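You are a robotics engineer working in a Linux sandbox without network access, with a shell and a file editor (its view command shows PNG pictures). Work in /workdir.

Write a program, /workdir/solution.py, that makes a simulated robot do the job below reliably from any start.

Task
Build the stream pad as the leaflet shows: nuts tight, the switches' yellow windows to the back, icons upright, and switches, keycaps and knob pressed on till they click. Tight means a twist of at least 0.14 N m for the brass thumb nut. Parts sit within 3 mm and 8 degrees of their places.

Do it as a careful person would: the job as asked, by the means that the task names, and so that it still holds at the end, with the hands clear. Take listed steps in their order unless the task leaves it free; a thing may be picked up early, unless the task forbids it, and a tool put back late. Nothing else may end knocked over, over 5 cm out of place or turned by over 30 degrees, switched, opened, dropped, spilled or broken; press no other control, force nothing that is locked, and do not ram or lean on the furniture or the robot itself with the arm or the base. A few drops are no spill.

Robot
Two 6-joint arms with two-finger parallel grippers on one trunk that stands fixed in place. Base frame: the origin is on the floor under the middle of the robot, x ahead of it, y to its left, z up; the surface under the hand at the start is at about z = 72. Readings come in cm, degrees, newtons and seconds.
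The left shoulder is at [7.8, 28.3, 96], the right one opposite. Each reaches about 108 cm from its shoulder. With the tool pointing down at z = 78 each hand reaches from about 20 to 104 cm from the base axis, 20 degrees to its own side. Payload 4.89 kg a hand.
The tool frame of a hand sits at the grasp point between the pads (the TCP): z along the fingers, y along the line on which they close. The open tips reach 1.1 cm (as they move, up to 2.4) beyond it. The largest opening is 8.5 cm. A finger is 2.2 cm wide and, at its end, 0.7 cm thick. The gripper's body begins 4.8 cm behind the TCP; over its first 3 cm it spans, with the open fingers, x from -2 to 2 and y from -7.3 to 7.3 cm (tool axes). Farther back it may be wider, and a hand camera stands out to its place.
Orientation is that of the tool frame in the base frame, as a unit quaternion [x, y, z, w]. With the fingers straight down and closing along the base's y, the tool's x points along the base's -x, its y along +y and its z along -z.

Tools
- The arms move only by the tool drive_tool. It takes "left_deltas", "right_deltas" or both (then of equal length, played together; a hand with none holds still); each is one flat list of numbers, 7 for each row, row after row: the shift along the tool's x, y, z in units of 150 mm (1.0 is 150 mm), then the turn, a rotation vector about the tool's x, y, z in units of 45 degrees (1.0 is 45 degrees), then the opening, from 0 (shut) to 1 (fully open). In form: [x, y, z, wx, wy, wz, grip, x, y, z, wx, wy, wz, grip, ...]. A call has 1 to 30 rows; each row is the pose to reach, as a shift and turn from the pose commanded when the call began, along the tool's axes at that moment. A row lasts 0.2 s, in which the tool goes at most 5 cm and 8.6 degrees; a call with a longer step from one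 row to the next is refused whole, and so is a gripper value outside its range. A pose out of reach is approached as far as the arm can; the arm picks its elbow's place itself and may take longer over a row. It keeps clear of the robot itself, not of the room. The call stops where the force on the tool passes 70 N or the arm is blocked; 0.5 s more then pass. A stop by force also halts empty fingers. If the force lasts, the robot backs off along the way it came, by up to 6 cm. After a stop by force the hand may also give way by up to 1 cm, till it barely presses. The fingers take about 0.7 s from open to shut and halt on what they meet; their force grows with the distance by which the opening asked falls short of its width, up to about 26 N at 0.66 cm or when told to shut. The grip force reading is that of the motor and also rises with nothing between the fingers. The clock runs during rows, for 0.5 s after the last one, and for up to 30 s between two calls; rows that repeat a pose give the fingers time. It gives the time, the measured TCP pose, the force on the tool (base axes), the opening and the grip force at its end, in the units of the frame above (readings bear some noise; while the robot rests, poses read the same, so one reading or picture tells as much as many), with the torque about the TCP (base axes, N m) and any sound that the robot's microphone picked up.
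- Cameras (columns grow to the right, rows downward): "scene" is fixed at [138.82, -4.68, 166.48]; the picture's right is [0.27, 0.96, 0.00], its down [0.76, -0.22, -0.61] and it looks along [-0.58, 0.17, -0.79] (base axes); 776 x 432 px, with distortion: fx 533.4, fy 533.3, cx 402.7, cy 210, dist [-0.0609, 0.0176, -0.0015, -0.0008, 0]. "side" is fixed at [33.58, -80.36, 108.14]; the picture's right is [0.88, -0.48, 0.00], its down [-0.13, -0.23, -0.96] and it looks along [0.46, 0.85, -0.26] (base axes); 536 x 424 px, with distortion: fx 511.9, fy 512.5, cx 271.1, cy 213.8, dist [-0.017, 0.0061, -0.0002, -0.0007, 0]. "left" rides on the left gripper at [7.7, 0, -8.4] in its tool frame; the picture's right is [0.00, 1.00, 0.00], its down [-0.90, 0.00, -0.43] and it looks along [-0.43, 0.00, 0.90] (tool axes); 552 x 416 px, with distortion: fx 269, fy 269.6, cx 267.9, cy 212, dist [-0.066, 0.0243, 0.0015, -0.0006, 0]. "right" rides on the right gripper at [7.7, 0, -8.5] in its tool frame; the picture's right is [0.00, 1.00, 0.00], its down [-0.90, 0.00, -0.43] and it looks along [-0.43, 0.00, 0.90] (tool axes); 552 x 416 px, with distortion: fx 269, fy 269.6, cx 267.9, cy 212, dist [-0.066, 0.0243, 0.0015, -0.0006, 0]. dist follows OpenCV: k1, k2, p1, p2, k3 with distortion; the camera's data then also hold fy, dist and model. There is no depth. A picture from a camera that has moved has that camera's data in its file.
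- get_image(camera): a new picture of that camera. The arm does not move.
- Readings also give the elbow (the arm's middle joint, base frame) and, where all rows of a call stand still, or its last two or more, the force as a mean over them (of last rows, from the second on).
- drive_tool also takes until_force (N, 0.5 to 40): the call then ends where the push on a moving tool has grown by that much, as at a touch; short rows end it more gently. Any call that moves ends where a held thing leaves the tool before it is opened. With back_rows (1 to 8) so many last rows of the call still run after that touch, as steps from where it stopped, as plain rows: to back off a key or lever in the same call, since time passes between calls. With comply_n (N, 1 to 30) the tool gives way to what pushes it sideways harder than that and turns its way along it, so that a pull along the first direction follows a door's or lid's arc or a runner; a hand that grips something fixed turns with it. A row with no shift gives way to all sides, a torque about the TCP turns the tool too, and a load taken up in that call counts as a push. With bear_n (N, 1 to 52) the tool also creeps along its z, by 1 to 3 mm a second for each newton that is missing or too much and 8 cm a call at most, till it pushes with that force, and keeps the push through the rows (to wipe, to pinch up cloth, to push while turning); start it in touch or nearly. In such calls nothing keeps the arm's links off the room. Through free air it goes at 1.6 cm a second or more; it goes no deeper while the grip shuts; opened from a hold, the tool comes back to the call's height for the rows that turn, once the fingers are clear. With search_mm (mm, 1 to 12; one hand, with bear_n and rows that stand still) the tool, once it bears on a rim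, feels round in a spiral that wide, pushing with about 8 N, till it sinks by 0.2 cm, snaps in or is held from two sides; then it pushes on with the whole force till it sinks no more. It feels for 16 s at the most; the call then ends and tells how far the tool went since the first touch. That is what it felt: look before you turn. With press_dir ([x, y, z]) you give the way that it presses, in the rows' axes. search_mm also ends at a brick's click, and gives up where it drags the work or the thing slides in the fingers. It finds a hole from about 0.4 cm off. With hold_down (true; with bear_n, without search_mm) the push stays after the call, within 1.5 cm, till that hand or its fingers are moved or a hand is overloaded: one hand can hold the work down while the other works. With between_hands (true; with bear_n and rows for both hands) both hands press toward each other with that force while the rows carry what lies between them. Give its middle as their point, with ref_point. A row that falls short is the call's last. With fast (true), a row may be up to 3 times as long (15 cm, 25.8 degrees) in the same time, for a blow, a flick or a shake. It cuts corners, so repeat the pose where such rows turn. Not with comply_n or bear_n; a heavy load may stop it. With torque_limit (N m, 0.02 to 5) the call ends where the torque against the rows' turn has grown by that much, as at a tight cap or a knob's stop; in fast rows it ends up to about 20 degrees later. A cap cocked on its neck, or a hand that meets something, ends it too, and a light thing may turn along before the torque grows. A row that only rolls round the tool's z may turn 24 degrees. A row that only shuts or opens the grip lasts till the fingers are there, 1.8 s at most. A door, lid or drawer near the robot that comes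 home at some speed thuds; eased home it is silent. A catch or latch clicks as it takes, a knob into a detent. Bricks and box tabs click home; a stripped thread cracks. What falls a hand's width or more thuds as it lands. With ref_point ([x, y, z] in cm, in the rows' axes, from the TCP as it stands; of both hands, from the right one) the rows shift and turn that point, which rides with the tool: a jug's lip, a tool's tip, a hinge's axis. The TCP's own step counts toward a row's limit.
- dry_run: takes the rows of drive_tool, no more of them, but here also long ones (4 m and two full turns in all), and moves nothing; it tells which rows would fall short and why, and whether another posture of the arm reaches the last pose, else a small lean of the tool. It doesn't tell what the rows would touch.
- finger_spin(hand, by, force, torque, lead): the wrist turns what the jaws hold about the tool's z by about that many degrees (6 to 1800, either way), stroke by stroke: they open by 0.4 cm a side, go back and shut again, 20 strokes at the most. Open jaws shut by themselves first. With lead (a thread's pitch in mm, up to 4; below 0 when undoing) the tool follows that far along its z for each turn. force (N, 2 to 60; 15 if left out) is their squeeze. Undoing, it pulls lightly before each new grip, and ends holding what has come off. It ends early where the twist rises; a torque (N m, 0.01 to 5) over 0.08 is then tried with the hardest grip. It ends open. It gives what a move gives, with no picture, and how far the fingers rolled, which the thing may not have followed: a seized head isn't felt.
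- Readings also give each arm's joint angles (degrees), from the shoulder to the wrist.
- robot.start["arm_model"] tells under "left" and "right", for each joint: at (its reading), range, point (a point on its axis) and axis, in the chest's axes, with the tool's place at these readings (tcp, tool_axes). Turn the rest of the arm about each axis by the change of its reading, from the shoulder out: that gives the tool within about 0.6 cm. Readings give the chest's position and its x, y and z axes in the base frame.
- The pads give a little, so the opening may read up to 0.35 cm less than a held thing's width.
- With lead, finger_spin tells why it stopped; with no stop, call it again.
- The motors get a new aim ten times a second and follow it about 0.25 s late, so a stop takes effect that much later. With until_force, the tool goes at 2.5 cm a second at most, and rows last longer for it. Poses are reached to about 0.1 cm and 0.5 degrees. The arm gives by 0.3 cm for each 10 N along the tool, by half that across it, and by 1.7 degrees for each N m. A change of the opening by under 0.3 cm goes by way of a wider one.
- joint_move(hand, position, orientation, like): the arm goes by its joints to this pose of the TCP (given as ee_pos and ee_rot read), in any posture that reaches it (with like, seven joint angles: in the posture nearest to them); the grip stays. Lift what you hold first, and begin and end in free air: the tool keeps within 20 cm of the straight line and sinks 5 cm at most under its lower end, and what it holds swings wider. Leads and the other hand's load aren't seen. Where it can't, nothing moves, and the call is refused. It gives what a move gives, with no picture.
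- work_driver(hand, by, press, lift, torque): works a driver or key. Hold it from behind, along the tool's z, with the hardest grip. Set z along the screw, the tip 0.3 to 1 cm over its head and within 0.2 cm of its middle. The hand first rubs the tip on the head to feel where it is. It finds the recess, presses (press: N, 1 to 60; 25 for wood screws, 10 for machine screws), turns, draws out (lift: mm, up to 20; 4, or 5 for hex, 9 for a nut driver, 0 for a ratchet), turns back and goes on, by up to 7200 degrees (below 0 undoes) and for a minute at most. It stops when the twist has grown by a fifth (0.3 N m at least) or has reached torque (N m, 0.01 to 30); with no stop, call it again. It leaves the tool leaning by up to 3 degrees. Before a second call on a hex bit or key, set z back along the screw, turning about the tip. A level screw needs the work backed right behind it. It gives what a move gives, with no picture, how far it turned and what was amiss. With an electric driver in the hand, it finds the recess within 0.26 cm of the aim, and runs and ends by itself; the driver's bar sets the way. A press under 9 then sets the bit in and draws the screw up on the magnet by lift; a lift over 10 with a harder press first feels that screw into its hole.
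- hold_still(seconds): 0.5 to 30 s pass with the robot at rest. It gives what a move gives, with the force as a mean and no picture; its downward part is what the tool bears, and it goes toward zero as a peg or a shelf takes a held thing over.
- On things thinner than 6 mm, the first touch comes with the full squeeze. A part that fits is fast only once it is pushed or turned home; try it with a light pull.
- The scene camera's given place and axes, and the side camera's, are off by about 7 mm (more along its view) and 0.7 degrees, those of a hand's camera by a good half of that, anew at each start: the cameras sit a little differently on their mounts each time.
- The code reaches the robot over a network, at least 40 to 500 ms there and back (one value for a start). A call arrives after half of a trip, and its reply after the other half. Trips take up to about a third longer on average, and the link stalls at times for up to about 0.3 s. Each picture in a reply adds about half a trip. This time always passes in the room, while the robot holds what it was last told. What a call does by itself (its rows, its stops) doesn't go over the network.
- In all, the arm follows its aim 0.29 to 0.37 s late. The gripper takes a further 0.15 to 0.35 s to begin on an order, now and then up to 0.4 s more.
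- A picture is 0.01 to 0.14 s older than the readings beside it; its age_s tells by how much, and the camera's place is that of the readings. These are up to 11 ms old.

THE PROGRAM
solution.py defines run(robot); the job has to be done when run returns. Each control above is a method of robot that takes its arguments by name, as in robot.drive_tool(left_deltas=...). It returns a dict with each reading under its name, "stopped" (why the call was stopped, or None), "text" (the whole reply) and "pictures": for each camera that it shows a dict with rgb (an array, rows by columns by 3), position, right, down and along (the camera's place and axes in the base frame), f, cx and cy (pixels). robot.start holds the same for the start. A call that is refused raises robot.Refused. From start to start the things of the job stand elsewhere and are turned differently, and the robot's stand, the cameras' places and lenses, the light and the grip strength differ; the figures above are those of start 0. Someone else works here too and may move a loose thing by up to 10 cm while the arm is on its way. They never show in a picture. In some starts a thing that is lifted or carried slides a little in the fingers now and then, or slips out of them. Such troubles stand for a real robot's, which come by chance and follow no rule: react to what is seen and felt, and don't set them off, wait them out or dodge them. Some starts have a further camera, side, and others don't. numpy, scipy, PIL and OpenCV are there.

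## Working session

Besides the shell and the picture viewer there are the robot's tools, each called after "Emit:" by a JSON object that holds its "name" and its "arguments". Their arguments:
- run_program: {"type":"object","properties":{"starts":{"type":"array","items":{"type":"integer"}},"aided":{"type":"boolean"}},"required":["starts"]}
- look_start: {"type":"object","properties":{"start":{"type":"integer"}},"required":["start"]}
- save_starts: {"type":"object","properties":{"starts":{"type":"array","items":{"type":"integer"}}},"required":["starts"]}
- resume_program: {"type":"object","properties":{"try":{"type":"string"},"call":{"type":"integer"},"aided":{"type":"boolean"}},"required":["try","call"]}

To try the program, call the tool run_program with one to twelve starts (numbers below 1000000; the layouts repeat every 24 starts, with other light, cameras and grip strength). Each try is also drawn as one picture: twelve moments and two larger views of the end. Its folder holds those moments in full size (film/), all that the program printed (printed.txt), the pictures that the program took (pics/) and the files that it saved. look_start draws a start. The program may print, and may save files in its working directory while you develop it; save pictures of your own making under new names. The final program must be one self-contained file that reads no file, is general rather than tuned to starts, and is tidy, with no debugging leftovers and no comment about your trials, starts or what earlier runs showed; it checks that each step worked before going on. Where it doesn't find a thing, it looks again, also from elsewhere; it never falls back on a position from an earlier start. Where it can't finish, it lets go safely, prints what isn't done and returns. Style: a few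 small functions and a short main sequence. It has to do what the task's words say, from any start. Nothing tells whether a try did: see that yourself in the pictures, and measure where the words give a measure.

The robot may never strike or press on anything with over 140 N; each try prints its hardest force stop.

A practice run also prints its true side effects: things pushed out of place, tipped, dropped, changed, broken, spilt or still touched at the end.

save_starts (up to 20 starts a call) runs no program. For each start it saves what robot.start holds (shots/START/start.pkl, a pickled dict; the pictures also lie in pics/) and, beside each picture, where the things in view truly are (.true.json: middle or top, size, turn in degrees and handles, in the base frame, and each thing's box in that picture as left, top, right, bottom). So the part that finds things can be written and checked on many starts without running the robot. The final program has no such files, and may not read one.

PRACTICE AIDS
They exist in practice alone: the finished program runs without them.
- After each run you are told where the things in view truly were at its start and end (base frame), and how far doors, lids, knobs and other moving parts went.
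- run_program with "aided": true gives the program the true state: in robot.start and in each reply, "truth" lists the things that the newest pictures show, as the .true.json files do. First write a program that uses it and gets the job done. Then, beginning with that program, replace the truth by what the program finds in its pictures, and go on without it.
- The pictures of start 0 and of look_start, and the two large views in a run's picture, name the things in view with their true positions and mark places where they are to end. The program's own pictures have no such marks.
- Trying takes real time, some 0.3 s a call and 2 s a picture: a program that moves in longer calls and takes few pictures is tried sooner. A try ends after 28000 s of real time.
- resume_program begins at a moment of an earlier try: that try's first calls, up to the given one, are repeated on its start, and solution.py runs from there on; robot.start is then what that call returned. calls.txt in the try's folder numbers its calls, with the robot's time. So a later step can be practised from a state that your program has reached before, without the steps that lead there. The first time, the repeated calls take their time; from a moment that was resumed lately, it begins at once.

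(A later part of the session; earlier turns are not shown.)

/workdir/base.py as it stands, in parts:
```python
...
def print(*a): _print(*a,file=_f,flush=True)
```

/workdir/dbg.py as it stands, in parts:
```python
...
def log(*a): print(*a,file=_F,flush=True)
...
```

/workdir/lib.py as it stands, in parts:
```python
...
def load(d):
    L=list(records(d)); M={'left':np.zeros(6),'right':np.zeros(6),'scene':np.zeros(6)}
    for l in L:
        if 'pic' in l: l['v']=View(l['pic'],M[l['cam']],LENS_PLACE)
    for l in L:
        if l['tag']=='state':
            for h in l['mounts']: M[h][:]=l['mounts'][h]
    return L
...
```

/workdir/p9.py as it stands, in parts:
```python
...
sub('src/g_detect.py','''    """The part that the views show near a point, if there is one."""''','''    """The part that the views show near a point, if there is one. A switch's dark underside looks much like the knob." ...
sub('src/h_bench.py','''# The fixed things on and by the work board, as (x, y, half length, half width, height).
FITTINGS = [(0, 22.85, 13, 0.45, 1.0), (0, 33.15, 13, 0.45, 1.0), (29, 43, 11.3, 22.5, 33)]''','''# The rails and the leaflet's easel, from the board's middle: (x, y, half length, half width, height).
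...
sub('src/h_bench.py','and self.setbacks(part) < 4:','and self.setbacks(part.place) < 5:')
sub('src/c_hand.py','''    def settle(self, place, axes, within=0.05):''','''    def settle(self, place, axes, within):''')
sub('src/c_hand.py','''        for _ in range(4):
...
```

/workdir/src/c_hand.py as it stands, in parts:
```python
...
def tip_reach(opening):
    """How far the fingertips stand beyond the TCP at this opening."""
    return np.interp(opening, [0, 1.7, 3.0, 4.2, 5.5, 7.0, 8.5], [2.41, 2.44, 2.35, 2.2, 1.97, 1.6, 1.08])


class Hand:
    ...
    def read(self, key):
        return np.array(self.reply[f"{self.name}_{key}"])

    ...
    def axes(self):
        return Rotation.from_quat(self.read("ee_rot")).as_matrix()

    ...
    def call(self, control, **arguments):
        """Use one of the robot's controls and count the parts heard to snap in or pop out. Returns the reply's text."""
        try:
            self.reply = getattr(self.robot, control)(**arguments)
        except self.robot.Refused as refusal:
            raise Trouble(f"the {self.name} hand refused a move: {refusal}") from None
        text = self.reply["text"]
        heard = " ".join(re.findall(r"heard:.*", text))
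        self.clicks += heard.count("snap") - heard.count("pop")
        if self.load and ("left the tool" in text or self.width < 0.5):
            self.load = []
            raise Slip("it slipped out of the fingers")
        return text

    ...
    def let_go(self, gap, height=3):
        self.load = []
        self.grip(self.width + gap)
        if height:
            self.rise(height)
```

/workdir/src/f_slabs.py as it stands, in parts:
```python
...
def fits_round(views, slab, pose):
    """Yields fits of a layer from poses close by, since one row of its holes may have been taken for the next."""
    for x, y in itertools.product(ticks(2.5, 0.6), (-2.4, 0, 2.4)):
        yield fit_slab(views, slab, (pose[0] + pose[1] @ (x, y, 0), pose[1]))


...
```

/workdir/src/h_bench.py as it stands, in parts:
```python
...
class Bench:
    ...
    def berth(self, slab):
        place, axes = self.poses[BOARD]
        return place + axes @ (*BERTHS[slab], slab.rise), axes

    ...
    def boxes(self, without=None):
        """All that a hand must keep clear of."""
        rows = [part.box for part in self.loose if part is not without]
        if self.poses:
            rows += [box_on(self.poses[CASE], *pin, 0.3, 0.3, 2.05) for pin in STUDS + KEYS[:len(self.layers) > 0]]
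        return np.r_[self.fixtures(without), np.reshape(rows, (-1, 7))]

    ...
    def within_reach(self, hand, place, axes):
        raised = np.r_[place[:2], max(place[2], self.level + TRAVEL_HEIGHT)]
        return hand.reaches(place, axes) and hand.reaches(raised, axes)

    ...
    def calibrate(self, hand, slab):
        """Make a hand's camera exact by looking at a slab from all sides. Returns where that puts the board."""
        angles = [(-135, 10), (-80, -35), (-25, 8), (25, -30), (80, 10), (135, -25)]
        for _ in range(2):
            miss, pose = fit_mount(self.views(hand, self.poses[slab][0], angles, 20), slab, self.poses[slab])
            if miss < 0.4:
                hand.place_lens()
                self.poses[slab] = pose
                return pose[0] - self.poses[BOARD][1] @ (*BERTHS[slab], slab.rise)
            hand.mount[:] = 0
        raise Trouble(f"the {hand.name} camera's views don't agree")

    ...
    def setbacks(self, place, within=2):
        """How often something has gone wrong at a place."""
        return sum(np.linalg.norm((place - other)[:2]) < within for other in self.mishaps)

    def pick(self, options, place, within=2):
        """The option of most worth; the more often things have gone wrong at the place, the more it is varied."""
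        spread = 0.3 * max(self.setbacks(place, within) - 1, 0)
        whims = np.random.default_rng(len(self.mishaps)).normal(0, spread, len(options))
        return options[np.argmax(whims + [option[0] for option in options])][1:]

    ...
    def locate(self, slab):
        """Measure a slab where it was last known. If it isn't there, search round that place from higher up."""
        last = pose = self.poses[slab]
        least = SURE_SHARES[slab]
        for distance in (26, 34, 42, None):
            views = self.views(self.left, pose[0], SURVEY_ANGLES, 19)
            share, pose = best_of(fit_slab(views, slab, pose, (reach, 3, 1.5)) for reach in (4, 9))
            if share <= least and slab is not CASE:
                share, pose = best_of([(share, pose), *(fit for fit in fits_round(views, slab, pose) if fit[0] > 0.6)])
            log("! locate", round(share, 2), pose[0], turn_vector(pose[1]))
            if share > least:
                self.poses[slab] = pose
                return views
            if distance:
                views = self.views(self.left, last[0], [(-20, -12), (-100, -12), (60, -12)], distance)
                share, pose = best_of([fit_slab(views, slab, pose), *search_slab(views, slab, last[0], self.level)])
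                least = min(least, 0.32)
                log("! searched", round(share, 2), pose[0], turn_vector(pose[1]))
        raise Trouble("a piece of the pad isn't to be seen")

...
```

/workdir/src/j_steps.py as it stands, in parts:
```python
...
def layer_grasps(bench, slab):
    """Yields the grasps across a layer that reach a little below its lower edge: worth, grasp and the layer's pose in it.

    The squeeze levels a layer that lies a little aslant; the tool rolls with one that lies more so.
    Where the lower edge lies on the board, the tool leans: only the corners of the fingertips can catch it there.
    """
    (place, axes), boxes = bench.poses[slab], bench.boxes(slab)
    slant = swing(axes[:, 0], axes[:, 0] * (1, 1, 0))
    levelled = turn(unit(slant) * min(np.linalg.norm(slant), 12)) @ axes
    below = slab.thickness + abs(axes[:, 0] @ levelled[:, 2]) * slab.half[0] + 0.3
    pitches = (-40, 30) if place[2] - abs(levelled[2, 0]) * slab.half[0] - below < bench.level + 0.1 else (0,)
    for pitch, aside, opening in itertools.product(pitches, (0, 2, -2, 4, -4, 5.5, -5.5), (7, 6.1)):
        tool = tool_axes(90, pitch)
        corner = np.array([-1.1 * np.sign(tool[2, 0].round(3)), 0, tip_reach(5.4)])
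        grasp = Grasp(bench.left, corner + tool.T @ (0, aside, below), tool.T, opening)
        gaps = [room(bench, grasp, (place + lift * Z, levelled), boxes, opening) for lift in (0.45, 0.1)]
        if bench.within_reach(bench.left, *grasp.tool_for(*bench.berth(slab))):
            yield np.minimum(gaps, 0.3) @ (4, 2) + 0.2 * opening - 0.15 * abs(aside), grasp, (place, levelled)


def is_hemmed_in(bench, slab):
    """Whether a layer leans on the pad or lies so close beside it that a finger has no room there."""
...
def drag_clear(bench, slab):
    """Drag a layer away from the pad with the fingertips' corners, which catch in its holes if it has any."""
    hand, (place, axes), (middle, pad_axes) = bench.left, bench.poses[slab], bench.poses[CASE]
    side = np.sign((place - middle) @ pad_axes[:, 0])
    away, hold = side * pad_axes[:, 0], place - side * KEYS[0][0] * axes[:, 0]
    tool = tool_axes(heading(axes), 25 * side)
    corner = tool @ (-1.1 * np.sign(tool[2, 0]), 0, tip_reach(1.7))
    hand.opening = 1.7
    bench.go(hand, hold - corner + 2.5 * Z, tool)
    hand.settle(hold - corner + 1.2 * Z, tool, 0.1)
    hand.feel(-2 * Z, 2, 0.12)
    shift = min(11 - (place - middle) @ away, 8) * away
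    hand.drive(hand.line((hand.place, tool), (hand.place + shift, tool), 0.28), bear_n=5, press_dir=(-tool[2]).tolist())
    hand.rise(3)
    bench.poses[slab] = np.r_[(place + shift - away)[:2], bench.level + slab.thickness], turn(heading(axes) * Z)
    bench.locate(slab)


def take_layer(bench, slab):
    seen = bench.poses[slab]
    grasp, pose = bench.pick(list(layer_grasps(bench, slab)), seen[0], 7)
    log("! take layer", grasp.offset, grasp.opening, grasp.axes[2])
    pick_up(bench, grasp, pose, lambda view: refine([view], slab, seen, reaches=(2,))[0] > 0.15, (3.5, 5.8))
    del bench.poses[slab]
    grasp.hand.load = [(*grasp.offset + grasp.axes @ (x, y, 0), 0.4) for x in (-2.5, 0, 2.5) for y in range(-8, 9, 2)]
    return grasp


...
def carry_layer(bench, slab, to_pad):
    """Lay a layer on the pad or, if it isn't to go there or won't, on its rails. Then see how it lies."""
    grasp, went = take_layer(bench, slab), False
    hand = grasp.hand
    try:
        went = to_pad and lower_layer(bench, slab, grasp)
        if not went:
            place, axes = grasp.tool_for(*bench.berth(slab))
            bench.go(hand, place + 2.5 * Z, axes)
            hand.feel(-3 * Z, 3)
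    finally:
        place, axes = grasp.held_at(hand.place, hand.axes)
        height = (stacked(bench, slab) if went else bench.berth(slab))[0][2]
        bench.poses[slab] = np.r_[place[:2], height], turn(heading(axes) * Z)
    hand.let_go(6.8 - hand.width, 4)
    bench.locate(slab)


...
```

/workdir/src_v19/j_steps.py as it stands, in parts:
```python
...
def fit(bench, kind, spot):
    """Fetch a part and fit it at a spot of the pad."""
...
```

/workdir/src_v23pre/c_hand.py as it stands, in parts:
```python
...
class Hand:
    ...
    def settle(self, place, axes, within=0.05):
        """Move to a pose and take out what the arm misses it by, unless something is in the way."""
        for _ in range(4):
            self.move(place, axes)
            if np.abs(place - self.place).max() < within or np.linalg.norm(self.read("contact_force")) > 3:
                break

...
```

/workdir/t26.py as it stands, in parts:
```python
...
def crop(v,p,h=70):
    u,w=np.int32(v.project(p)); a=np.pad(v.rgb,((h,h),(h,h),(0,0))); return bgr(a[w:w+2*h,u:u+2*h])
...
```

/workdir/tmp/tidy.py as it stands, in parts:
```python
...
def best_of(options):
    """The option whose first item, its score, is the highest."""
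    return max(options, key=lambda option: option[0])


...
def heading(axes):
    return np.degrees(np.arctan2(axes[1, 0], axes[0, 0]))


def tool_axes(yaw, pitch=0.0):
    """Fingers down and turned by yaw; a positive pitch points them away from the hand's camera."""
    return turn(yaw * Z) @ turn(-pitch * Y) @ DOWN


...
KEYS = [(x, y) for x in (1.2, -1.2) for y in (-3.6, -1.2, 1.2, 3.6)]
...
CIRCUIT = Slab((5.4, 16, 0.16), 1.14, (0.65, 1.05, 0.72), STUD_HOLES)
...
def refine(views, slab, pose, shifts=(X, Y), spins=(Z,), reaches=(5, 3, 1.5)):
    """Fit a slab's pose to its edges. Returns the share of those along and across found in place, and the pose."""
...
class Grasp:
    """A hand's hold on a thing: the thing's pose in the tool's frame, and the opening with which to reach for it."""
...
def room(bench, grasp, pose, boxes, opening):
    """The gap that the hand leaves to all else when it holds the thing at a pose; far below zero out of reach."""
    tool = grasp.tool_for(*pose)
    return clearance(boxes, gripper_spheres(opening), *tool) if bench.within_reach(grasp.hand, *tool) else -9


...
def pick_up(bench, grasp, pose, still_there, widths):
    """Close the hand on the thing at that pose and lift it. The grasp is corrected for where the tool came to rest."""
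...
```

```bash
cd /workdir && for d in runs/032*; do echo $d $(grep -c TROUBLE $d/printed.txt); done; cat e34.py; sed -n 46,56p src/f_slabs.py; grep -n "def tool_axes" -A6 src/*.py; grep -n "KEYS\[0\]\|encoder" src/*.py | cut -c1-160; for s in 96 97 98 99 100 101 102 103 104 105 106 107; do echo "== $s"; grep -a "^! \|! " runs/034_start$s/printed.txt | grep -a "hemmed\|TROUBLE\|drop\|DROP" | head -4 | cut -c1-150; done
```

```text
runs/032_start100 0
runs/032_start101 0
runs/032_start102 0
runs/032_start103 0
runs/032_start104 0
runs/032_start105 0
runs/032_start106 0
runs/032_start107 0
runs/032_start96 0
runs/032_start97 0
runs/032_start98 0
runs/032_start99 0
_CAP=760
_PLAN= {(49.13, 21.97, 109.8): (0, 3.8, 15), (56.47, 40.87, 107.98): (0, -4.2, 15), (53.37, 22.56, 114.66): (0, 0.8, 30), (45.25, 18.6, 105.53): (0, -1.0, 30), (55.57, 33.75, 105.31): (0, 5.2, 20), (47.48, 9.72, 107.3): (1, 4.0, 10), (52.69, 16.04, 109.13): (1, -3.5, 25), (59.63, 27.16, 112.28): (2, -4.2, 15), (63.89, 34.24, 108.85): (2, 4.4, 15), (53.49, 25.08, 115.31): (2, 0.8, 30), (46.36, 29.3, 114.62): (2, -2.5, 25), (53.62, 39.94, 107.79): (0, 2.5, 25)}

_lower0=lower_layer; _S={}
def lower_layer(bench,slab,grasp):
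    hand=grasp.hand
    p=hand.robot.start['pictures']['left']['position']
    k,dx,roll=_PLAN[min(_PLAN,key=lambda q:np.linalg.norm(np.array(q)-p))]
    if slab is LAYERS[k] and not _S:
        _S['slab']=slab
        place,axes=stacked(bench,slab)
        pose=place+axes@(dx,0.5,2.3+2.7*np.sin(np.radians(roll))*(abs(dx)<3)),axes@turn(np.sign(dx)*roll*Y)
        t=grasp.tool_for(*pose)
        bench.go(hand,t[0]+2*Z,t[1]); hand.move(t[0]); hand.let_go(3,0)
        log('! DROPPED',k,dx,roll)
        raise Slip('deliberate')
    return _lower0(bench,slab,grasp)
STEPS=STEPS[:4]
_lay0=lay
def lay(bench,slab):
    if _S and _S['slab'] is not slab: return
    _lay0(bench,slab)
STEPS=[(n,lay if f is _lay0 else f,*a) for n,f,*a in STEPS]

CIRCUIT = Slab((5.4, 16, 0.16), 1.14, (0.65, 1.05, 0.72), STUD_HOLES)
FOAM = Slab((5.4, 16, 0.33), 1.33, (0.48, 0.48, 0.46), STUD_HOLES + [(*key, 0, 0.88, False) for key in KEYS])
PLATE = Slab((5.4, 16, 0.15), 1.15, (1.4, 1.38, 1.3), STUD_HOLES + [(*KEYS[0], 0, 0.4, True)] + KEY_HOLES[1:])
LAYERS = (CIRCUIT, FOAM, PLATE)
# Where things belong on the work board.
BERTHS = {CASE: (-4.5, 0), HOLDER: (5.5, -30), TRAY: (-4, -52), CIRCUIT: (-9, 28), FOAM: (0, 28), PLATE: (9, 28)}
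CLEAR_ROWS = 245


def plan_view(views, middle, half, step):
    """The level plane round a point, pieced together from the views; rows run along x and columns along y."""
src/a_base.py:66:def tool_axes(yaw, pitch=0.0):
src/a_base.py-67-    """Fingers down and turned by yaw; a positive pitch points them away from the hand's camera."""
src/a_base.py-68-    return turn(yaw * Z) @ turn(-pitch * Y) @ DOWN
src/a_base.py-69-
src/a_base.py-70-
src/a_base.py-71-def lean_and_yaw(axes):
src/a_base.py-72-    lean = swing(-Z, axes[:, 2])
src/f_slabs.py:48:PLATE = Slab((5.4, 16, 0.15), 1.15, (1.4, 1.38, 1.3), STUD_HOLES + [(*KEYS[0], 0, 0.4, True)] + KEY_HOLES[1:])
src/j_steps.py:55:    away, hold = side * pad_axes[:, 0], place - side * KEYS[0][0] * axes[:, 0]
src/k_main.py:24:         ("knob", plug_in, "knob", KEYS[0]), ("last check", inspect)]
== 96
== 97
== 98
== 99
== 100
== 101
== 102
== 103
== 104
== 105
== 106
== 107
```

```bash
cd /workdir && ls runs/032_start100/pics/*left.png | sed -n 12,32p | tr '\n' ' '; python3 - <<'P'
import json,glob
f=sorted(glob.glob('shots/0/pics/*.true.json')+glob.glob('shots/0/*.true.json'))
for g in f:
    d=json.load(open(g))
    for t in (d if isinstance(d,list) else d.get('things',d)):
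        if 'circ' in str(t).lower() or 'pcb' in str(t).lower() or 'encod' in str(t).lower(): print(g,t)
P
```

```text
runs/032_start100/pics/037_left.png runs/032_start100/pics/065_left.png runs/032_start100/pics/068_left.png runs/032_start100/pics/070_left.png runs/032_start100/pics/073_left.png runs/032_start100/pics/075_left.png runs/032_start100/pics/077_left.png runs/032_start100/pics/081_left.png runs/032_start100/pics/092_left.png runs/032_start100/pics/104_left.png runs/032_start100/pics/106_left.png runs/032_start100/pics/109_left.png runs/032_start100/pics/111_left.png runs/032_start100/pics/113_left.png runs/032_start100/pics/115_left.png runs/032_start100/pics/118_left.png runs/032_start100/pics/120_left.png runs/032_start100/pics/122_left.png runs/032_start100/pics/125_left.png runs/032_start100/pics/136_left.png runs/032_start100/pics/144_left.png shots/0/pics/000_left.true.json {'name': 'pad circuit board', 'centre': [71.7, 29.5, 74.8], 'size': [16.0, 5.4, 1.8], 'yaw': -90.0, 'tilt': 0, 'foot_top_z': [73.9, 75.7], 'box': [154, 133, 274, 174]}
shots/0/pics/000_right.true.json {'name': 'pad circuit board', 'centre': [71.7, 29.5, 74.8], 'size': [16.0, 5.4, 1.8], 'yaw': -90.0, 'tilt': 0, 'foot_top_z': [73.9, 75.7]}
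shots/0/pics/000_scene.true.json {'name': 'pad circuit board', 'centre': [71.7, 29.5, 74.8], 'size': [16.0, 5.4, 1.8], 'yaw': -90.0, 'tilt': 0, 'foot_top_z': [73.9, 75.7], 'box': [428, 180, 503, 214]}
shots/0/pics/000_side.true.json {'name': 'pad circuit board', 'centre': [71.7, 29.5, 74.8], 'size': [16.0, 5.4, 1.8], 'yaw': -90.0, 'tilt': 0, 'foot_top_z': [73.9, 75.7], 'box': [162, 215, 208, 236]}
```

```bash
cd /workdir && python3 - <<'P'
from PIL import Image
ims=[Image.open(f'runs/032_start100/pics/{n}_left.png').crop((130,90,410,300)).resize((700,525),Image.LANCZOS) for n in ('073','075','077','081')]
o=Image.new('RGB',(1400,1050))
for i,m in enumerate(ims): o.paste(m,((i%2)*700,(i//2)*525))
o.save('tmp/enc.png')
P
cat rep.sh; for s in 97 98 99 105; do ./rep.sh 032 110 2>/dev/null | head -0; done; ./rep.sh 032 110 | grep -c TROUBLE; ls runs/032_start99
```

```text
#!/bin/bash
# rep.sh prefix : troubles per run
for d in runs/$1_start*; do echo "== $d $(grep -a '! wall' $d/log.txt)"; grep -a '=====\|TROUBLE\|DROPPED\|SPUN\|pop\|Failure:\|Error' $d/log.txt | awk '/=====/{job=$3 $4 $5; next} {sub(/^! /,""); gsub(/  +/," "); print "  " job ": " substr($0,1,'${2:-105}')}' | grep -v 'TROUBLE deliberate'; done
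96
calls.txt
film
film.png
log.pkl
log.txt
pics
printed.txt
solution.py
```

View /workdir/tmp/enc.png

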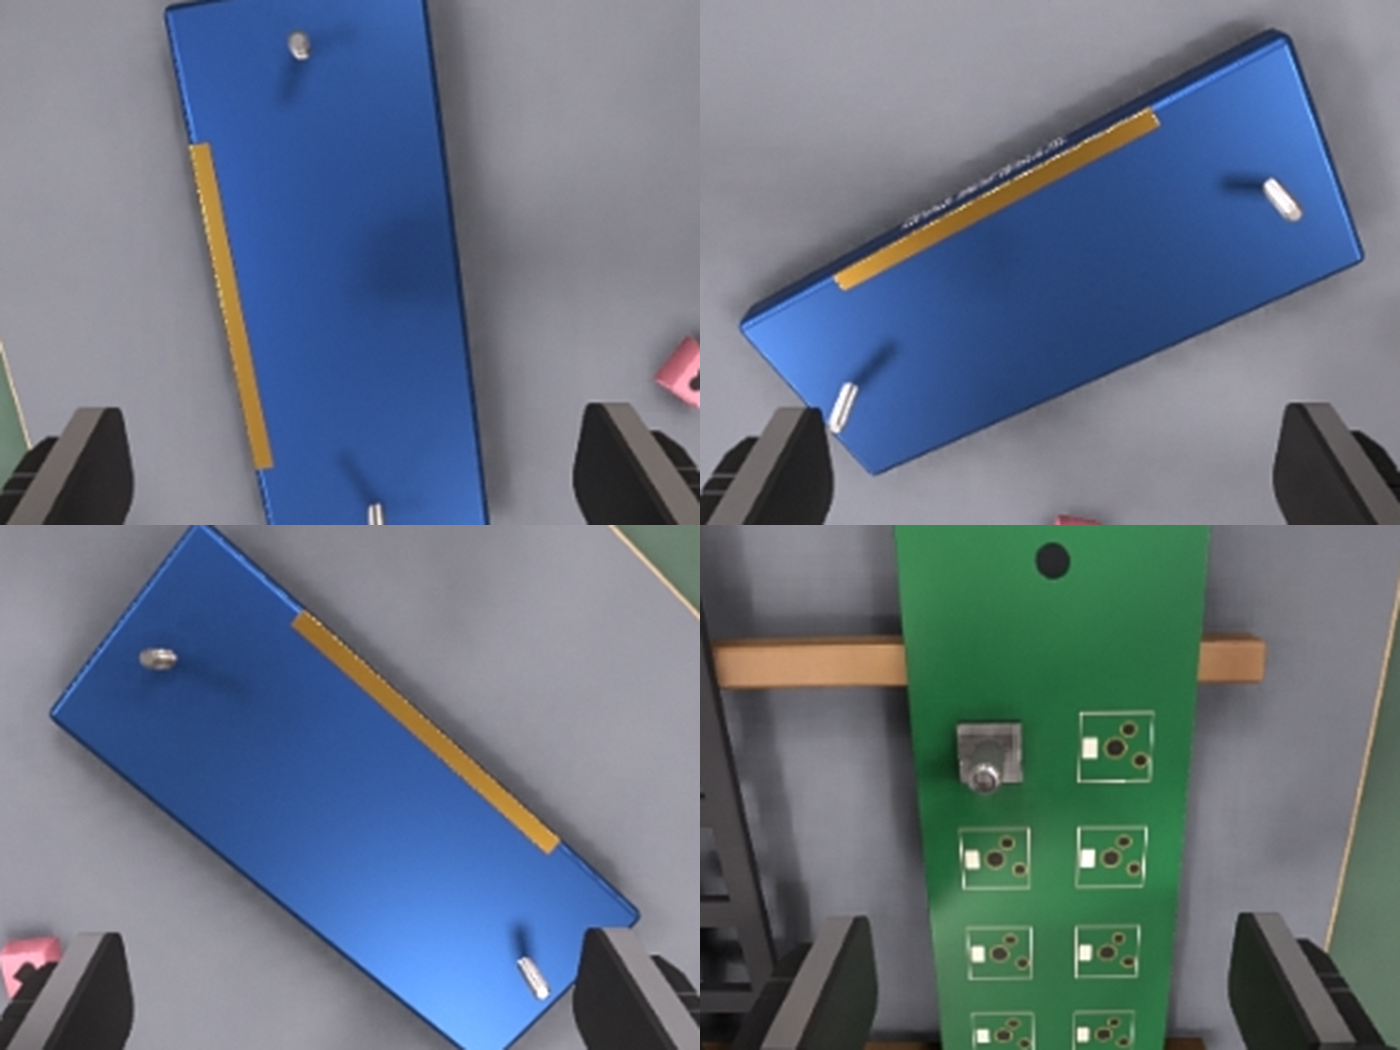

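```bash
cd /workdir && cp -r src src_v25 && python3 - <<'P'
import re
p='src/j_steps.py'; s=open(p).read()
s=s.replace('''    """Yields the grasps across a layer that reach a little below its lower edge: worth, grasp and the layer's pose in it.
''','''    """Yields the grasps across a layer that reach a little below its lower edge, each with its worth and pose.
''')
s=s.replace('''    tool = tool_axes(heading(axes), 25 * side)
    corner = tool @ (-1.1 * np.sign(tool[2, 0]), 0, tip_reach(1.7))
''','''    tools = [tool_axes(heading(axes) + yaw, pitch * side * np.cos(np.radians(yaw)))
             for pitch in (25, 12, -12) for yaw in (0, 180)]
    tool = max(tools, key=lambda tool: bench.within_reach(hand, hold - 2.5 * tool[:, 2], tool))
    corner = tool @ (-1.1 * np.sign(tool[2, 0]), 0, tip_reach(1.7))
''')
s=s.replace('''def take_layer(bench, slab):
    seen = bench.poses[slab]
    grasp, pose = bench.pick(list(layer_grasps(bench, slab)), seen[0], 7)
    log("! take layer", grasp.offset, grasp.opening, grasp.axes[2])
    pick_up(bench, grasp, pose, lambda view: refine([view], slab, seen, reaches=(2,))[0] > 0.15, (3.5, 5.8))
    del bench.poses[slab]
    grasp.hand.load = [(*grasp.offset + grasp.axes @ (x, y, 0), 0.4) for x in (-2.5, 0, 2.5) for y in range(-8, 9, 2)]
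    return grasp
''','''def take_by_edges(bench, slab):
    seen = bench.poses[slab]
    grasp, pose = bench.pick(list(layer_grasps(bench, slab)), seen[0], 7)
    log("! take layer", grasp.offset, grasp.opening, grasp.axes[2])
    pick_up(bench, grasp, pose, lambda view: refine([view], slab, seen, reaches=(2,))[0] > 0.15, (3.5, 5.8))
    return grasp


def take_by_shaft(bench, slab):
    """Lift the fallen circuit board by its encoder's shaft, which is free however the board leans."""
    ends = [(place + axes @ (*KEYS[0], 0), axes) for place, axes in (bench.poses[slab], bench.berth(slab))]
    grasps = [Grasp(bench.left, (0, 0, tip_reach(0) + 0.55), tool_axes(yaw).T, 3) for yaw in (90, 270, 0, 180)]
    gaps = [min(0.3, *(room(bench, grasp, end, bench.boxes(slab), 3) for end in ends)) for grasp in grasps]
    grasp, = bench.pick(list(zip(gaps, grasps)), ends[0][0])
    log("! by shaft", np.array(gaps), grasps.index(grasp))
    pick_up(bench, grasp, ends[0], None, (0.2, 0.9))
    log("! shaft width", grasp.hand.width)
    grasp.offset -= grasp.axes @ (*KEYS[0], 0)
    return grasp
''')
s=s.replace('''    grasp, went = take_layer(bench, slab), False
    hand = grasp.hand
    try:
''','''    by_shaft = slab is CIRCUIT and not to_pad and bench.setbacks(bench.poses[slab][0], 7) % 4 < 3
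    grasp, hand, went = (take_by_shaft if by_shaft else take_by_edges)(bench, slab), bench.left, False
    del bench.poses[slab]
    hand.load = [(*grasp.offset + grasp.axes @ (x, y, 0), 0.4) for x in (-2.5, 0, 2.5) for y in range(-8, 9, 2)]
    try:
''')
s=s.replace("    hand.let_go(6.8 - hand.width, 4)\n","    hand.let_go(2 if by_shaft else 6.8 - hand.width, 4)\n")
s=s.replace('''        for _ in range(2):
            if is_hemmed_in(bench, slab):
''','''        for _ in range(4):
            if slab is not CIRCUIT and is_hemmed_in(bench, slab):
''')
s=s.replace("with the fingertips' corners, which catch in its holes if it has any.","with the fingertips' corners, which catch in its holes.")
open(p,'w').write(s)
p='src/c_hand.py'; s=open(p).read()
s=s.replace("self.width < 0.5):","self.width < 0.2):")
open(p,'w').write(s)
p='src/h_bench.py'; s=open(p).read()
s=s.replace('''                share, pose = best_of([(share, pose), *(fit for fit in fits_round(views, slab, pose) if fit[0] > 0.6)])
''','''                share, pose = best_of([(share, pose), *(fit for fit in fits_round(views, slab, pose) if fit[0] > 0.6)])
''')
open(p,'w').write(s)
P
grep -a '! wall' runs/032*/log.txt runs/034*/log.txt | cut -c1-90; for d in runs/032*; do echo -n "$(grep -ac TROUBLE $d/log.txt) "; done; echo
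python3 - <<'P'
s=open('/workdir/e34.py').read()
s=s.replace("_CAP=760","_CAP=430")
s=s.replace("(1, 4.0, 10)","(0, 4.0, 10)").replace("(2, -2.5, 25)","(0, -2.5, 25)")
open('/workdir/e35.py','w').write(s)
P
python3 final.py tmp/tidy.py && awk 'length>120' tmp/tidy.py; ./mk.sh e35.py; for s in 96 97 98 99 100 101 102 103 104 105 106 107; do echo "$s $(grep -a 'DROPPED\|out of reach' runs/034_start$s/log.txt | head -2 | cut -c1-70 | tr '\n' ' ')"; done
```

```text
runs/032_start100/log.txt:! wall 2483 cpu 71
runs/032_start101/log.txt:! wall 2742 cpu 60
runs/032_start102/log.txt:! wall 2637 cpu 65
runs/032_start103/log.txt:! wall 2632 cpu 84
runs/032_start104/log.txt:! wall 2839 cpu 84
runs/032_start105/log.txt:! wall 2695 cpu 61
runs/032_start106/log.txt:! wall 6501 cpu 447
runs/032_start107/log.txt:! wall 575 cpu 26
runs/032_start96/log.txt:! wall 767 cpu 23
runs/032_start97/log.txt:! wall 3329 cpu 108
runs/032_start98/log.txt:! wall 3308 cpu 126
runs/032_start99/log.txt:! wall 3509 cpu 135
runs/034_start100/log.txt:! wall 762 cpu 54
runs/034_start101/log.txt:! wall 761 cpu 34
runs/034_start102/log.txt:! wall 612 cpu 23
runs/034_start103/log.txt:! wall 761 cpu 38
runs/034_start104/log.txt:! wall 760 cpu 31
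runs/034_start105/log.txt:! wall 760 cpu 35
runs/034_start106/log.txt:! wall 768 cpu 36
runs/034_start107/log.txt:! wall 760 cpu 62
runs/034_start96/log.txt:! wall 763 cpu 50
runs/034_start97/log.txt:! wall 527 cpu 26
runs/034_start98/log.txt:! wall 517 cpu 23
runs/034_start99/log.txt:! wall 452 cpu 23
0 1 2 1 2 1 45 14 14 5 6 5 
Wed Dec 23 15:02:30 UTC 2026
96 ! DROPPED 0 3.8 15 
97 ! DROPPED 0 -4.2 15 
98 74 ! l t121  [77.1   3.87 81.57] F [-0.4 -0.4 -0.3] w 5.41  left hand  ! TROUBLE left hand: out of reach [77.03  3.85 81.51]  
99 ! DROPPED 0 -1.0 30 94 ! l t142  [77.63 -2.63 80.55] F [ 0.3 -0.4  0.2] w 1.74  left hand  
100 ! DROPPED 0 5.2 20 
101 ! DROPPED 1 4.0 10 
102 ! DROPPED 1 -3.5 25 
103 ! DROPPED 2 -4.2 15 
104 ! DROPPED 2 4.4 15 
105 170 ! l t230  [78.47  5.29 81.08] F [-0.1  0.5 -0.7] w 5.39  left hand ! TROUBLE left hand: out of reach [78.54  5.26 81.03]  
106 ! DROPPED 2 -2.5 25 
107 ! DROPPED 0 2.5 25 
```

Emit:
{"name": "run_program", "arguments": {"starts": [96,97,99,100,101,106,107], "aided": true}}

```text
start 96: the program ran to its end; ended at 271 s after 190 calls; force stops 0; side effects: none; picture: runs/035_start96/film.png
truly, at the start (base frame, cm): pad circuit board middle [71.7, 29.5, 74.8], turned -90.0 degrees; plate foam middle [80.7, 29.5, 74.1], turned -90.0 degrees; switch plate middle [89.7, 29.5, 74.0], turned -90.0 degrees; brass thumb nut middle [96.5, 13.2, 73.6], turned 162.0 degrees; brass thumb nut middle [89.1, 18.5, 73.6], turned 162.0 degrees; hot swap switch middle [88.7, -38.3, 72.8], turned 12.0 degrees; hot swap switch middle [94.2, -30.5, 73.7], turned -167.0 degrees; hot swap switch middle [80.5, -24.8, 73.7], turned 144.0 degrees; hot swap switch middle [93.0, -10.4, 73.7], turned 143.0 degrees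; hot swap switch middle [63.6, -28.3, 72.8], turned 163.0 degrees; hot swap switch middle [94.4, 2.8, 73.7], turned 178.0 degrees; hot swap switch middle [98.9, -19.0, 72.8], turned -23.0 degrees; red icon keycap middle [71.1, -34.2, 73.4], turned 67.0 degrees; orange icon keycap middle [102.2, 10.9, 72.5], turned 179.0 degrees; yellow icon keycap middle [66.8, 6.3, 73.4], turned 79.0 degrees; green icon keycap middle [79.2, -17.9, 73.4], turned 143.0 degrees
truly, at the end (base frame, cm): pad circuit board middle [81.8, 2.0, 74.7], turned -90.0 degrees; plate foam middle [80.7, 29.5, 74.1], turned -90.0 degrees; switch plate middle [89.7, 29.5, 74.0], turned -90.0 degrees; brass thumb nut middle [96.5, 13.2, 73.6], turned 162.0 degrees; brass thumb nut middle [89.1, 18.5, 73.6], turned 162.0 degrees; hot swap switch middle [88.7, -38.3, 72.8], turned 12.0 degrees; hot swap switch middle [94.2, -30.5, 73.7], turned -167.0 degrees; hot swap switch middle [80.5, -24.8, 73.7], turned 144.0 degrees; hot swap switch middle [93.0, -10.4, 73.7], turned 143.0 degrees; hot swap switch middle [63.6, -28.3, 72.8], turned 163.0 degrees; hot swap switch middle [94.4, 2.8, 73.7], turned 178.0 degrees; hot swap switch middle [98.9, -19.0, 72.8], turned -23.0 degrees; red icon keycap middle [71.1, -34.2, 73.4], turned 67.0 degrees; orange icon keycap middle [102.2, 10.9, 72.5], turned 179.0 degrees; yellow icon keycap middle [66.8, 6.3, 73.4], turned 79.0 degrees; green icon keycap middle [79.2, -17.9, 73.4], turned 143.0 degrees
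Stopped: left hand: out of reach. Not done: circuit board, foam, plate.

start 97: the program ran to its end; ended at 285 s after 166 calls; force stops 0; side effects: none; picture: runs/035_start97/film.png
truly, at the start (base frame, cm): pad circuit board middle [71.7, 39.5, 74.8], turned -90.0 degrees; plate foam middle [80.7, 39.5, 74.1], turned -90.0 degrees; switch plate middle [89.7, 39.5, 74.0], turned -90.0 degrees; brass thumb nut middle [82.8, 13.1, 73.6], turned 82.0 degrees; brass thumb nut middle [66.0, 23.3, 73.6], turned 135.0 degrees; hot swap switch middle [79.0, 0.2, 73.7], turned -13.0 degrees; hot swap switch middle [87.7, 7.1, 73.7], turned -98.0 degrees; hot swap switch middle [95.6, -1.1, 73.7], turned -159.0 degrees; hot swap switch middle [72.6, -22.2, 73.7], turned -2.0 degrees; hot swap switch middle [69.5, 7.8, 73.7], turned -140.0 degrees; hot swap switch middle [75.8, -17.4, 73.7], turned 146.0 degrees; hot swap switch middle [95.2, 7.5, 73.7], turned 137.0 degrees; red icon keycap middle [83.6, 20.1, 73.4], turned -151.0 degrees; orange icon keycap middle [94.4, -5.8, 73.4], turned -34.0 degrees; yellow icon keycap middle [58.9, -9.0, 72.5], turned 43.0 degrees; green icon keycap middle [66.4, 3.7, 73.4], turned 125.0 degrees
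truly, at the end (base frame, cm): pad circuit board middle [71.9, 40.1, 74.8], turned -95.0 degrees; plate foam middle [80.7, 39.5, 74.1], turned -90.0 degrees; switch plate middle [89.7, 39.5, 74.0], turned -90.0 degrees; brass thumb nut middle [82.8, 13.1, 73.6], turned 82.0 degrees; brass thumb nut middle [66.0, 23.3, 73.6], turned 135.0 degrees; hot swap switch middle [79.0, 0.2, 73.7], turned -13.0 degrees; hot swap switch middle [87.7, 7.1, 73.7], turned -98.0 degrees; hot swap switch middle [95.6, -1.1, 73.7], turned -159.0 degrees; hot swap switch middle [72.6, -22.2, 73.7], turned -2.0 degrees; hot swap switch middle [69.3, 7.6, 73.7], turned -141.0 degrees; hot swap switch middle [75.8, -17.4, 73.7], turned 146.0 degrees; hot swap switch middle [95.2, 7.5, 73.7], turned 137.0 degrees; red icon keycap middle [83.6, 20.1, 73.4], turned -151.0 degrees; orange icon keycap middle [94.4, -5.8, 73.4], turned -34.0 degrees; yellow icon keycap middle [58.9, -9.0, 72.5], turned 43.0 degrees; green icon keycap middle [66.4, 3.7, 73.4], turned 125.0 degrees
TimeoutError: wall cap

start 99: the program ran to its end; ended at 222 s after 143 calls; force stops 0; side effects: none; picture: runs/035_start99/film.png
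truly, at the start (base frame, cm): pad circuit board middle [76.7, 24.5, 74.8], turned -90.0 degrees; plate foam middle [85.7, 24.5, 74.1], turned -90.0 degrees; switch plate middle [94.7, 24.5, 74.0], turned -90.0 degrees; brass thumb nut middle [64.4, -2.4, 72.7], turned -149.0 degrees; brass thumb nut middle [94.0, -14.8, 73.6], turned -38.0 degrees; hot swap switch middle [84.9, -43.7, 72.8], turned -99.0 degrees; hot swap switch middle [66.4, -12.2, 72.7], turned 42.0 degrees; hot swap switch middle [89.4, -8.7, 73.7], turned 51.0 degrees; hot swap switch middle [72.8, -25.5, 73.7], turned 125.0 degrees; hot swap switch middle [70.3, -3.7, 73.7], turned 17.0 degrees; hot swap switch middle [100.7, -17.8, 73.7], turned -58.0 degrees; hot swap switch middle [75.4, -29.0, 73.7], turned -23.0 degrees; red icon keycap middle [68.5, -22.7, 72.9], turned 112.0 degrees; orange icon keycap middle [86.3, -16.3, 73.4], turned -45.0 degrees; yellow icon keycap middle [100.8, -35.4, 73.4], turned -22.0 degrees; green icon keycap middle [76.1, -38.8, 73.4], turned 60.0 degrees
truly, at the end (base frame, cm): pad circuit board middle [81.2, -3.4, 75.4], turned -90.0 degrees; plate foam middle [85.7, 24.5, 74.1], turned -90.0 degrees; switch plate middle [94.7, 24.5, 74.0], turned -90.0 degrees; brass thumb nut middle [64.4, -2.4, 72.7], turned -149.0 degrees; brass thumb nut middle [94.0, -14.8, 73.6], turned -38.0 degrees; hot swap switch middle [84.9, -43.7, 72.8], turned -99.0 degrees; hot swap switch middle [66.4, -12.2, 72.7], turned 42.0 degrees; hot swap switch middle [89.4, -8.7, 73.7], turned 51.0 degrees; hot swap switch middle [72.8, -25.5, 73.7], turned 125.0 degrees; hot swap switch middle [70.3, -3.7, 73.7], turned 17.0 degrees; hot swap switch middle [100.7,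 -17.8, 73.7], turned -58.0 degrees; hot swap switch middle [75.4, -29.0, 73.7], turned -23.0 degrees; red icon keycap middle [68.5, -22.7, 72.9], turned 112.0 degrees; orange icon keycap middle [86.3, -16.3, 73.4], turned -45.0 degrees; yellow icon keycap middle [100.8, -35.4, 73.4], turned -22.0 degrees; green icon keycap middle [76.1, -38.8, 73.4], turned 60.0 degrees

start 100: the program ran to its end; ended at 190 s after 132 calls; force stops 0; side effects: none; picture: runs/035_start100/film.png
truly, at the start (base frame, cm): pad circuit board middle [66.7, 34.5, 74.8], turned -90.0 degrees; plate foam middle [75.7, 34.5, 74.1], turned -90.0 degrees; switch plate middle [84.7, 34.5, 74.0], turned -90.0 degrees; brass thumb nut middle [97.2, 14.5, 72.7], turned 1.0 degrees; brass thumb nut middle [58.3, 14.3, 73.0], turned 56.0 degrees; hot swap switch middle [86.3, 16.2, 73.7], turned 169.0 degrees; hot swap switch middle [60.7, -14.7, 73.7], turned -97.0 degrees; hot swap switch middle [76.5, -30.1, 73.8], turned 69.0 degrees; hot swap switch middle [93.2, -20.7, 72.8], turned 10.0 degrees; hot swap switch middle [87.1, -10.6, 73.7], turned 121.0 degrees; hot swap switch middle [73.0, -25.8, 73.7], turned -70.0 degrees; hot swap switch middle [66.4, -10.8, 73.7], turned -128.0 degrees; red icon keycap middle [91.1, 1.2, 73.4], turned -93.0 degrees; orange icon keycap middle [67.7, -26.0, 73.4], turned 95.0 degrees; yellow icon keycap middle [58.5, -0.2, 72.9], turned -126.0 degrees; green icon keycap middle [91.6, -36.3, 72.5], turned 139.0 degrees
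truly, at the end (base frame, cm): pad circuit board middle [71.2, 6.5, 75.4], turned -90.0 degrees; plate foam middle [75.7, 34.5, 74.1], turned -90.0 degrees; switch plate middle [84.7, 34.5, 74.0], turned -90.0 degrees; brass thumb nut middle [97.2, 14.5, 72.7], turned 1.0 degrees; brass thumb nut middle [58.3, 14.3, 73.0], turned 56.0 degrees; hot swap switch middle [86.3, 16.2, 73.7], turned 169.0 degrees; hot swap switch middle [60.7, -14.7, 73.7], turned -97.0 degrees; hot swap switch middle [76.5, -30.1, 73.8], turned 69.0 degrees; hot swap switch middle [93.2, -20.7, 72.8], turned 10.0 degrees; hot swap switch middle [87.1, -10.6, 73.7], turned 121.0 degrees; hot swap switch middle [73.0, -25.8, 73.7], turned -70.0 degrees; hot swap switch middle [66.4, -10.8, 73.7], turned -128.0 degrees; red icon keycap middle [91.1, 1.2, 73.4], turned -93.0 degrees; orange icon keycap middle [67.7, -26.0, 73.4], turned 95.0 degrees; yellow icon keycap middle [58.5, -0.2, 72.9], turned -126.0 degrees; green icon keycap middle [91.6, -36.3, 72.5], turned 139.0 degrees

start 101: the program ran to its end; ended at 224 s after 134 calls; force stops 0; side effects: none; picture: runs/035_start101/film.png
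truly, at the start (base frame, cm): pad circuit board middle [66.7, 24.5, 74.8], turned -90.0 degrees; plate foam middle [75.7, 24.5, 74.1], turned -90.0 degrees; switch plate middle [84.7, 24.5, 74.0], turned -90.0 degrees; brass thumb nut middle [81.9, 8.7, 73.6], turned 125.0 degrees; brass thumb nut middle [90.7, -7.2, 73.6], turned 123.0 degrees; hot swap switch middle [61.2, -9.4, 73.7], turned 44.0 degrees; hot swap switch middle [93.2, -36.4, 72.7], turned -117.0 degrees; hot swap switch middle [69.4, -40.5, 73.7], turned -154.0 degrees; hot swap switch middle [88.5, -34.7, 73.7], turned -65.0 degrees; hot swap switch middle [78.4, 3.3, 73.7], turned 15.0 degrees; hot swap switch middle [90.5, -1.6, 73.7], turned 145.0 degrees; hot swap switch middle [58.1, -18.4, 72.8], turned 29.0 degrees; red icon keycap middle [68.5, -30.6, 73.4], turned 155.0 degrees; orange icon keycap middle [58.9, 6.4, 73.0], turned 142.0 degrees; yellow icon keycap middle [73.2, -41.0, 73.4], turned -170.0 degrees; green icon keycap middle [71.2, -25.6, 73.4], turned -164.0 degrees
truly, at the end (base frame, cm): pad circuit board middle [71.3, -3.4, 75.4], turned -90.0 degrees; plate foam middle [75.7, 24.5, 74.1], turned -90.0 degrees; switch plate middle [84.7, 24.5, 74.0], turned -90.0 degrees; brass thumb nut middle [81.9, 8.7, 73.6], turned 125.0 degrees; brass thumb nut middle [90.7, -7.2, 73.6], turned 123.0 degrees; hot swap switch middle [61.2, -9.4, 73.7], turned 44.0 degrees; hot swap switch middle [93.2, -36.4, 72.7], turned -117.0 degrees; hot swap switch middle [69.4, -40.5, 73.7], turned -154.0 degrees; hot swap switch middle [88.5, -34.7, 73.7], turned -65.0 degrees; hot swap switch middle [78.4, 3.3, 73.7], turned 15.0 degrees; hot swap switch middle [90.5, -1.6,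 73.7], turned 145.0 degrees; hot swap switch middle [58.1, -18.4, 72.8], turned 29.0 degrees; red icon keycap middle [68.5, -30.6, 73.4], turned 155.0 degrees; orange icon keycap middle [58.9, 6.4, 73.0], turned 142.0 degrees; yellow icon keycap middle [73.2, -41.0, 73.4], turned -170.0 degrees; green icon keycap middle [71.2, -25.6, 73.4], turned -164.0 degrees

start 106: the program ran to its end; ended at 203 s after 135 calls; force stops 0; side effects: none; picture: runs/035_start106/film.png
truly, at the start (base frame, cm): pad circuit board middle [71.7, 34.5, 74.8], turned -90.0 degrees; plate foam middle [80.7, 34.5, 74.1], turned -90.0 degrees; switch plate middle [89.7, 34.5, 74.0], turned -90.0 degrees; brass thumb nut middle [93.8, 17.3, 73.6], turned 104.0 degrees; brass thumb nut middle [87.6, 10.8, 73.6], turned 41.0 degrees; hot swap switch middle [82.3, -6.5, 73.7], turned -50.0 degrees; hot swap switch middle [90.4, -13.5, 73.7], turned -46.0 degrees; hot swap switch middle [67.0, -8.4, 73.7], turned 84.0 degrees; hot swap switch middle [98.1, -7.9, 72.7], turned -14.0 degrees; hot swap switch middle [72.1, -32.6, 72.8], turned -155.0 degrees; hot swap switch middle [84.3, -14.4, 73.7], turned 28.0 degrees; hot swap switch middle [99.1, -24.2, 72.7], turned 99.0 degrees; red icon keycap middle [81.4, 19.6, 73.4], turned 2.0 degrees; orange icon keycap middle [65.4, 1.6, 73.4], turned -72.0 degrees; yellow icon keycap middle [82.4, -1.9, 73.4], turned -30.0 degrees; green icon keycap middle [92.8, -9.1, 73.4], turned 106.0 degrees
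truly, at the end (base frame, cm): pad circuit board middle [76.2, 6.5, 75.4], turned -90.0 degrees; plate foam middle [80.7, 34.5, 74.1], turned -90.0 degrees; switch plate middle [89.7, 34.5, 74.0], turned -90.0 degrees; brass thumb nut middle [93.8, 17.3, 73.6], turned 104.0 degrees; brass thumb nut middle [87.6, 10.8, 73.6], turned 41.0 degrees; hot swap switch middle [82.3, -6.5, 73.7], turned -50.0 degrees; hot swap switch middle [90.4, -13.5, 73.7], turned -46.0 degrees; hot swap switch middle [67.0, -8.4, 73.7], turned 84.0 degrees; hot swap switch middle [98.1, -7.9, 72.7], turned -14.0 degrees; hot swap switch middle [72.1, -32.6, 72.8], turned -155.0 degrees; hot swap switch middle [84.3, -14.4, 73.7], turned 28.0 degrees; hot swap switch middle [99.1, -24.2, 72.7], turned 99.0 degrees; red icon keycap middle [81.4, 19.6, 73.4], turned 2.0 degrees; orange icon keycap middle [65.4, 1.6, 73.4], turned -72.0 degrees; yellow icon keycap middle [82.4, -1.9, 73.4], turned -30.0 degrees; green icon keycap middle [92.8, -9.1, 73.4], turned 106.0 degrees

start 107: the program ran to its end; ended at 288 s after 184 calls; force stops 0; side effects: none; picture: runs/035_start107/film.png
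truly, at the start (base frame, cm): pad circuit board middle [71.7, 34.5, 74.8], turned -90.0 degrees; plate foam middle [80.7, 34.5, 74.1], turned -90.0 degrees; switch plate middle [89.7, 34.5, 74.0], turned -90.0 degrees; brass thumb nut middle [86.8, 16.3, 73.6], turned -155.0 degrees; brass thumb nut middle [91.0, 20.8, 73.6], turned 59.0 degrees; hot swap switch middle [93.9, -18.7, 73.7], turned -166.0 degrees; hot swap switch middle [70.6, -29.0, 73.7], turned -116.0 degrees; hot swap switch middle [81.2, -19.3, 73.7], turned -169.0 degrees; hot swap switch middle [77.0, -8.8, 73.7], turned -158.0 degrees; hot swap switch middle [66.5, -29.3, 73.7], turned 86.0 degrees; hot swap switch middle [62.4, -18.4, 72.7], turned 159.0 degrees; hot swap switch middle [78.3, -4.9, 73.7], turned 130.0 degrees; red icon keycap middle [97.5, -0.3, 72.9], turned 101.0 degrees; orange icon keycap middle [67.1, -21.9, 73.4], turned 156.0 degrees; yellow icon keycap middle [93.2, 6.6, 73.4], turned 39.0 degrees; green icon keycap middle [59.1, 6.8, 72.5], turned 32.0 degrees
truly, at the end (base frame, cm): pad circuit board middle [82.6, 7.0, 73.8], turned -90.0 degrees; plate foam middle [80.7, 34.5, 74.1], turned -90.0 degrees; switch plate middle [89.7, 34.5, 74.0], turned -90.0 degrees; brass thumb nut middle [86.8, 16.3, 73.6], turned -155.0 degrees; brass thumb nut middle [91.0, 20.8, 73.6], turned 59.0 degrees; hot swap switch middle [93.9, -18.7, 73.7], turned -166.0 degrees; hot swap switch middle [70.6, -29.0, 73.7], turned -116.0 degrees; hot swap switch middle [81.2, -19.3, 73.7], turned -169.0 degrees; hot swap switch middle [77.0, -8.8, 73.7], turned -158.0 degrees; hot swap switch middle [66.5, -29.3, 73.7], turned 86.0 degrees; hot swap switch middle [62.4, -18.4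, 72.7], turned 159.0 degrees; hot swap switch middle [78.3, -4.9, 73.7], turned 130.0 degrees; red icon keycap middle [97.5, -0.3, 72.9], turned 100.0 degrees; orange icon keycap middle [67.1, -21.9, 73.4], turned 156.0 degrees; yellow icon keycap middle [93.2, 6.6, 73.4], turned 39.0 degrees; green icon keycap middle [59.1, 6.8, 72.5], turned 32.0 degrees
TimeoutError: wall cap
```

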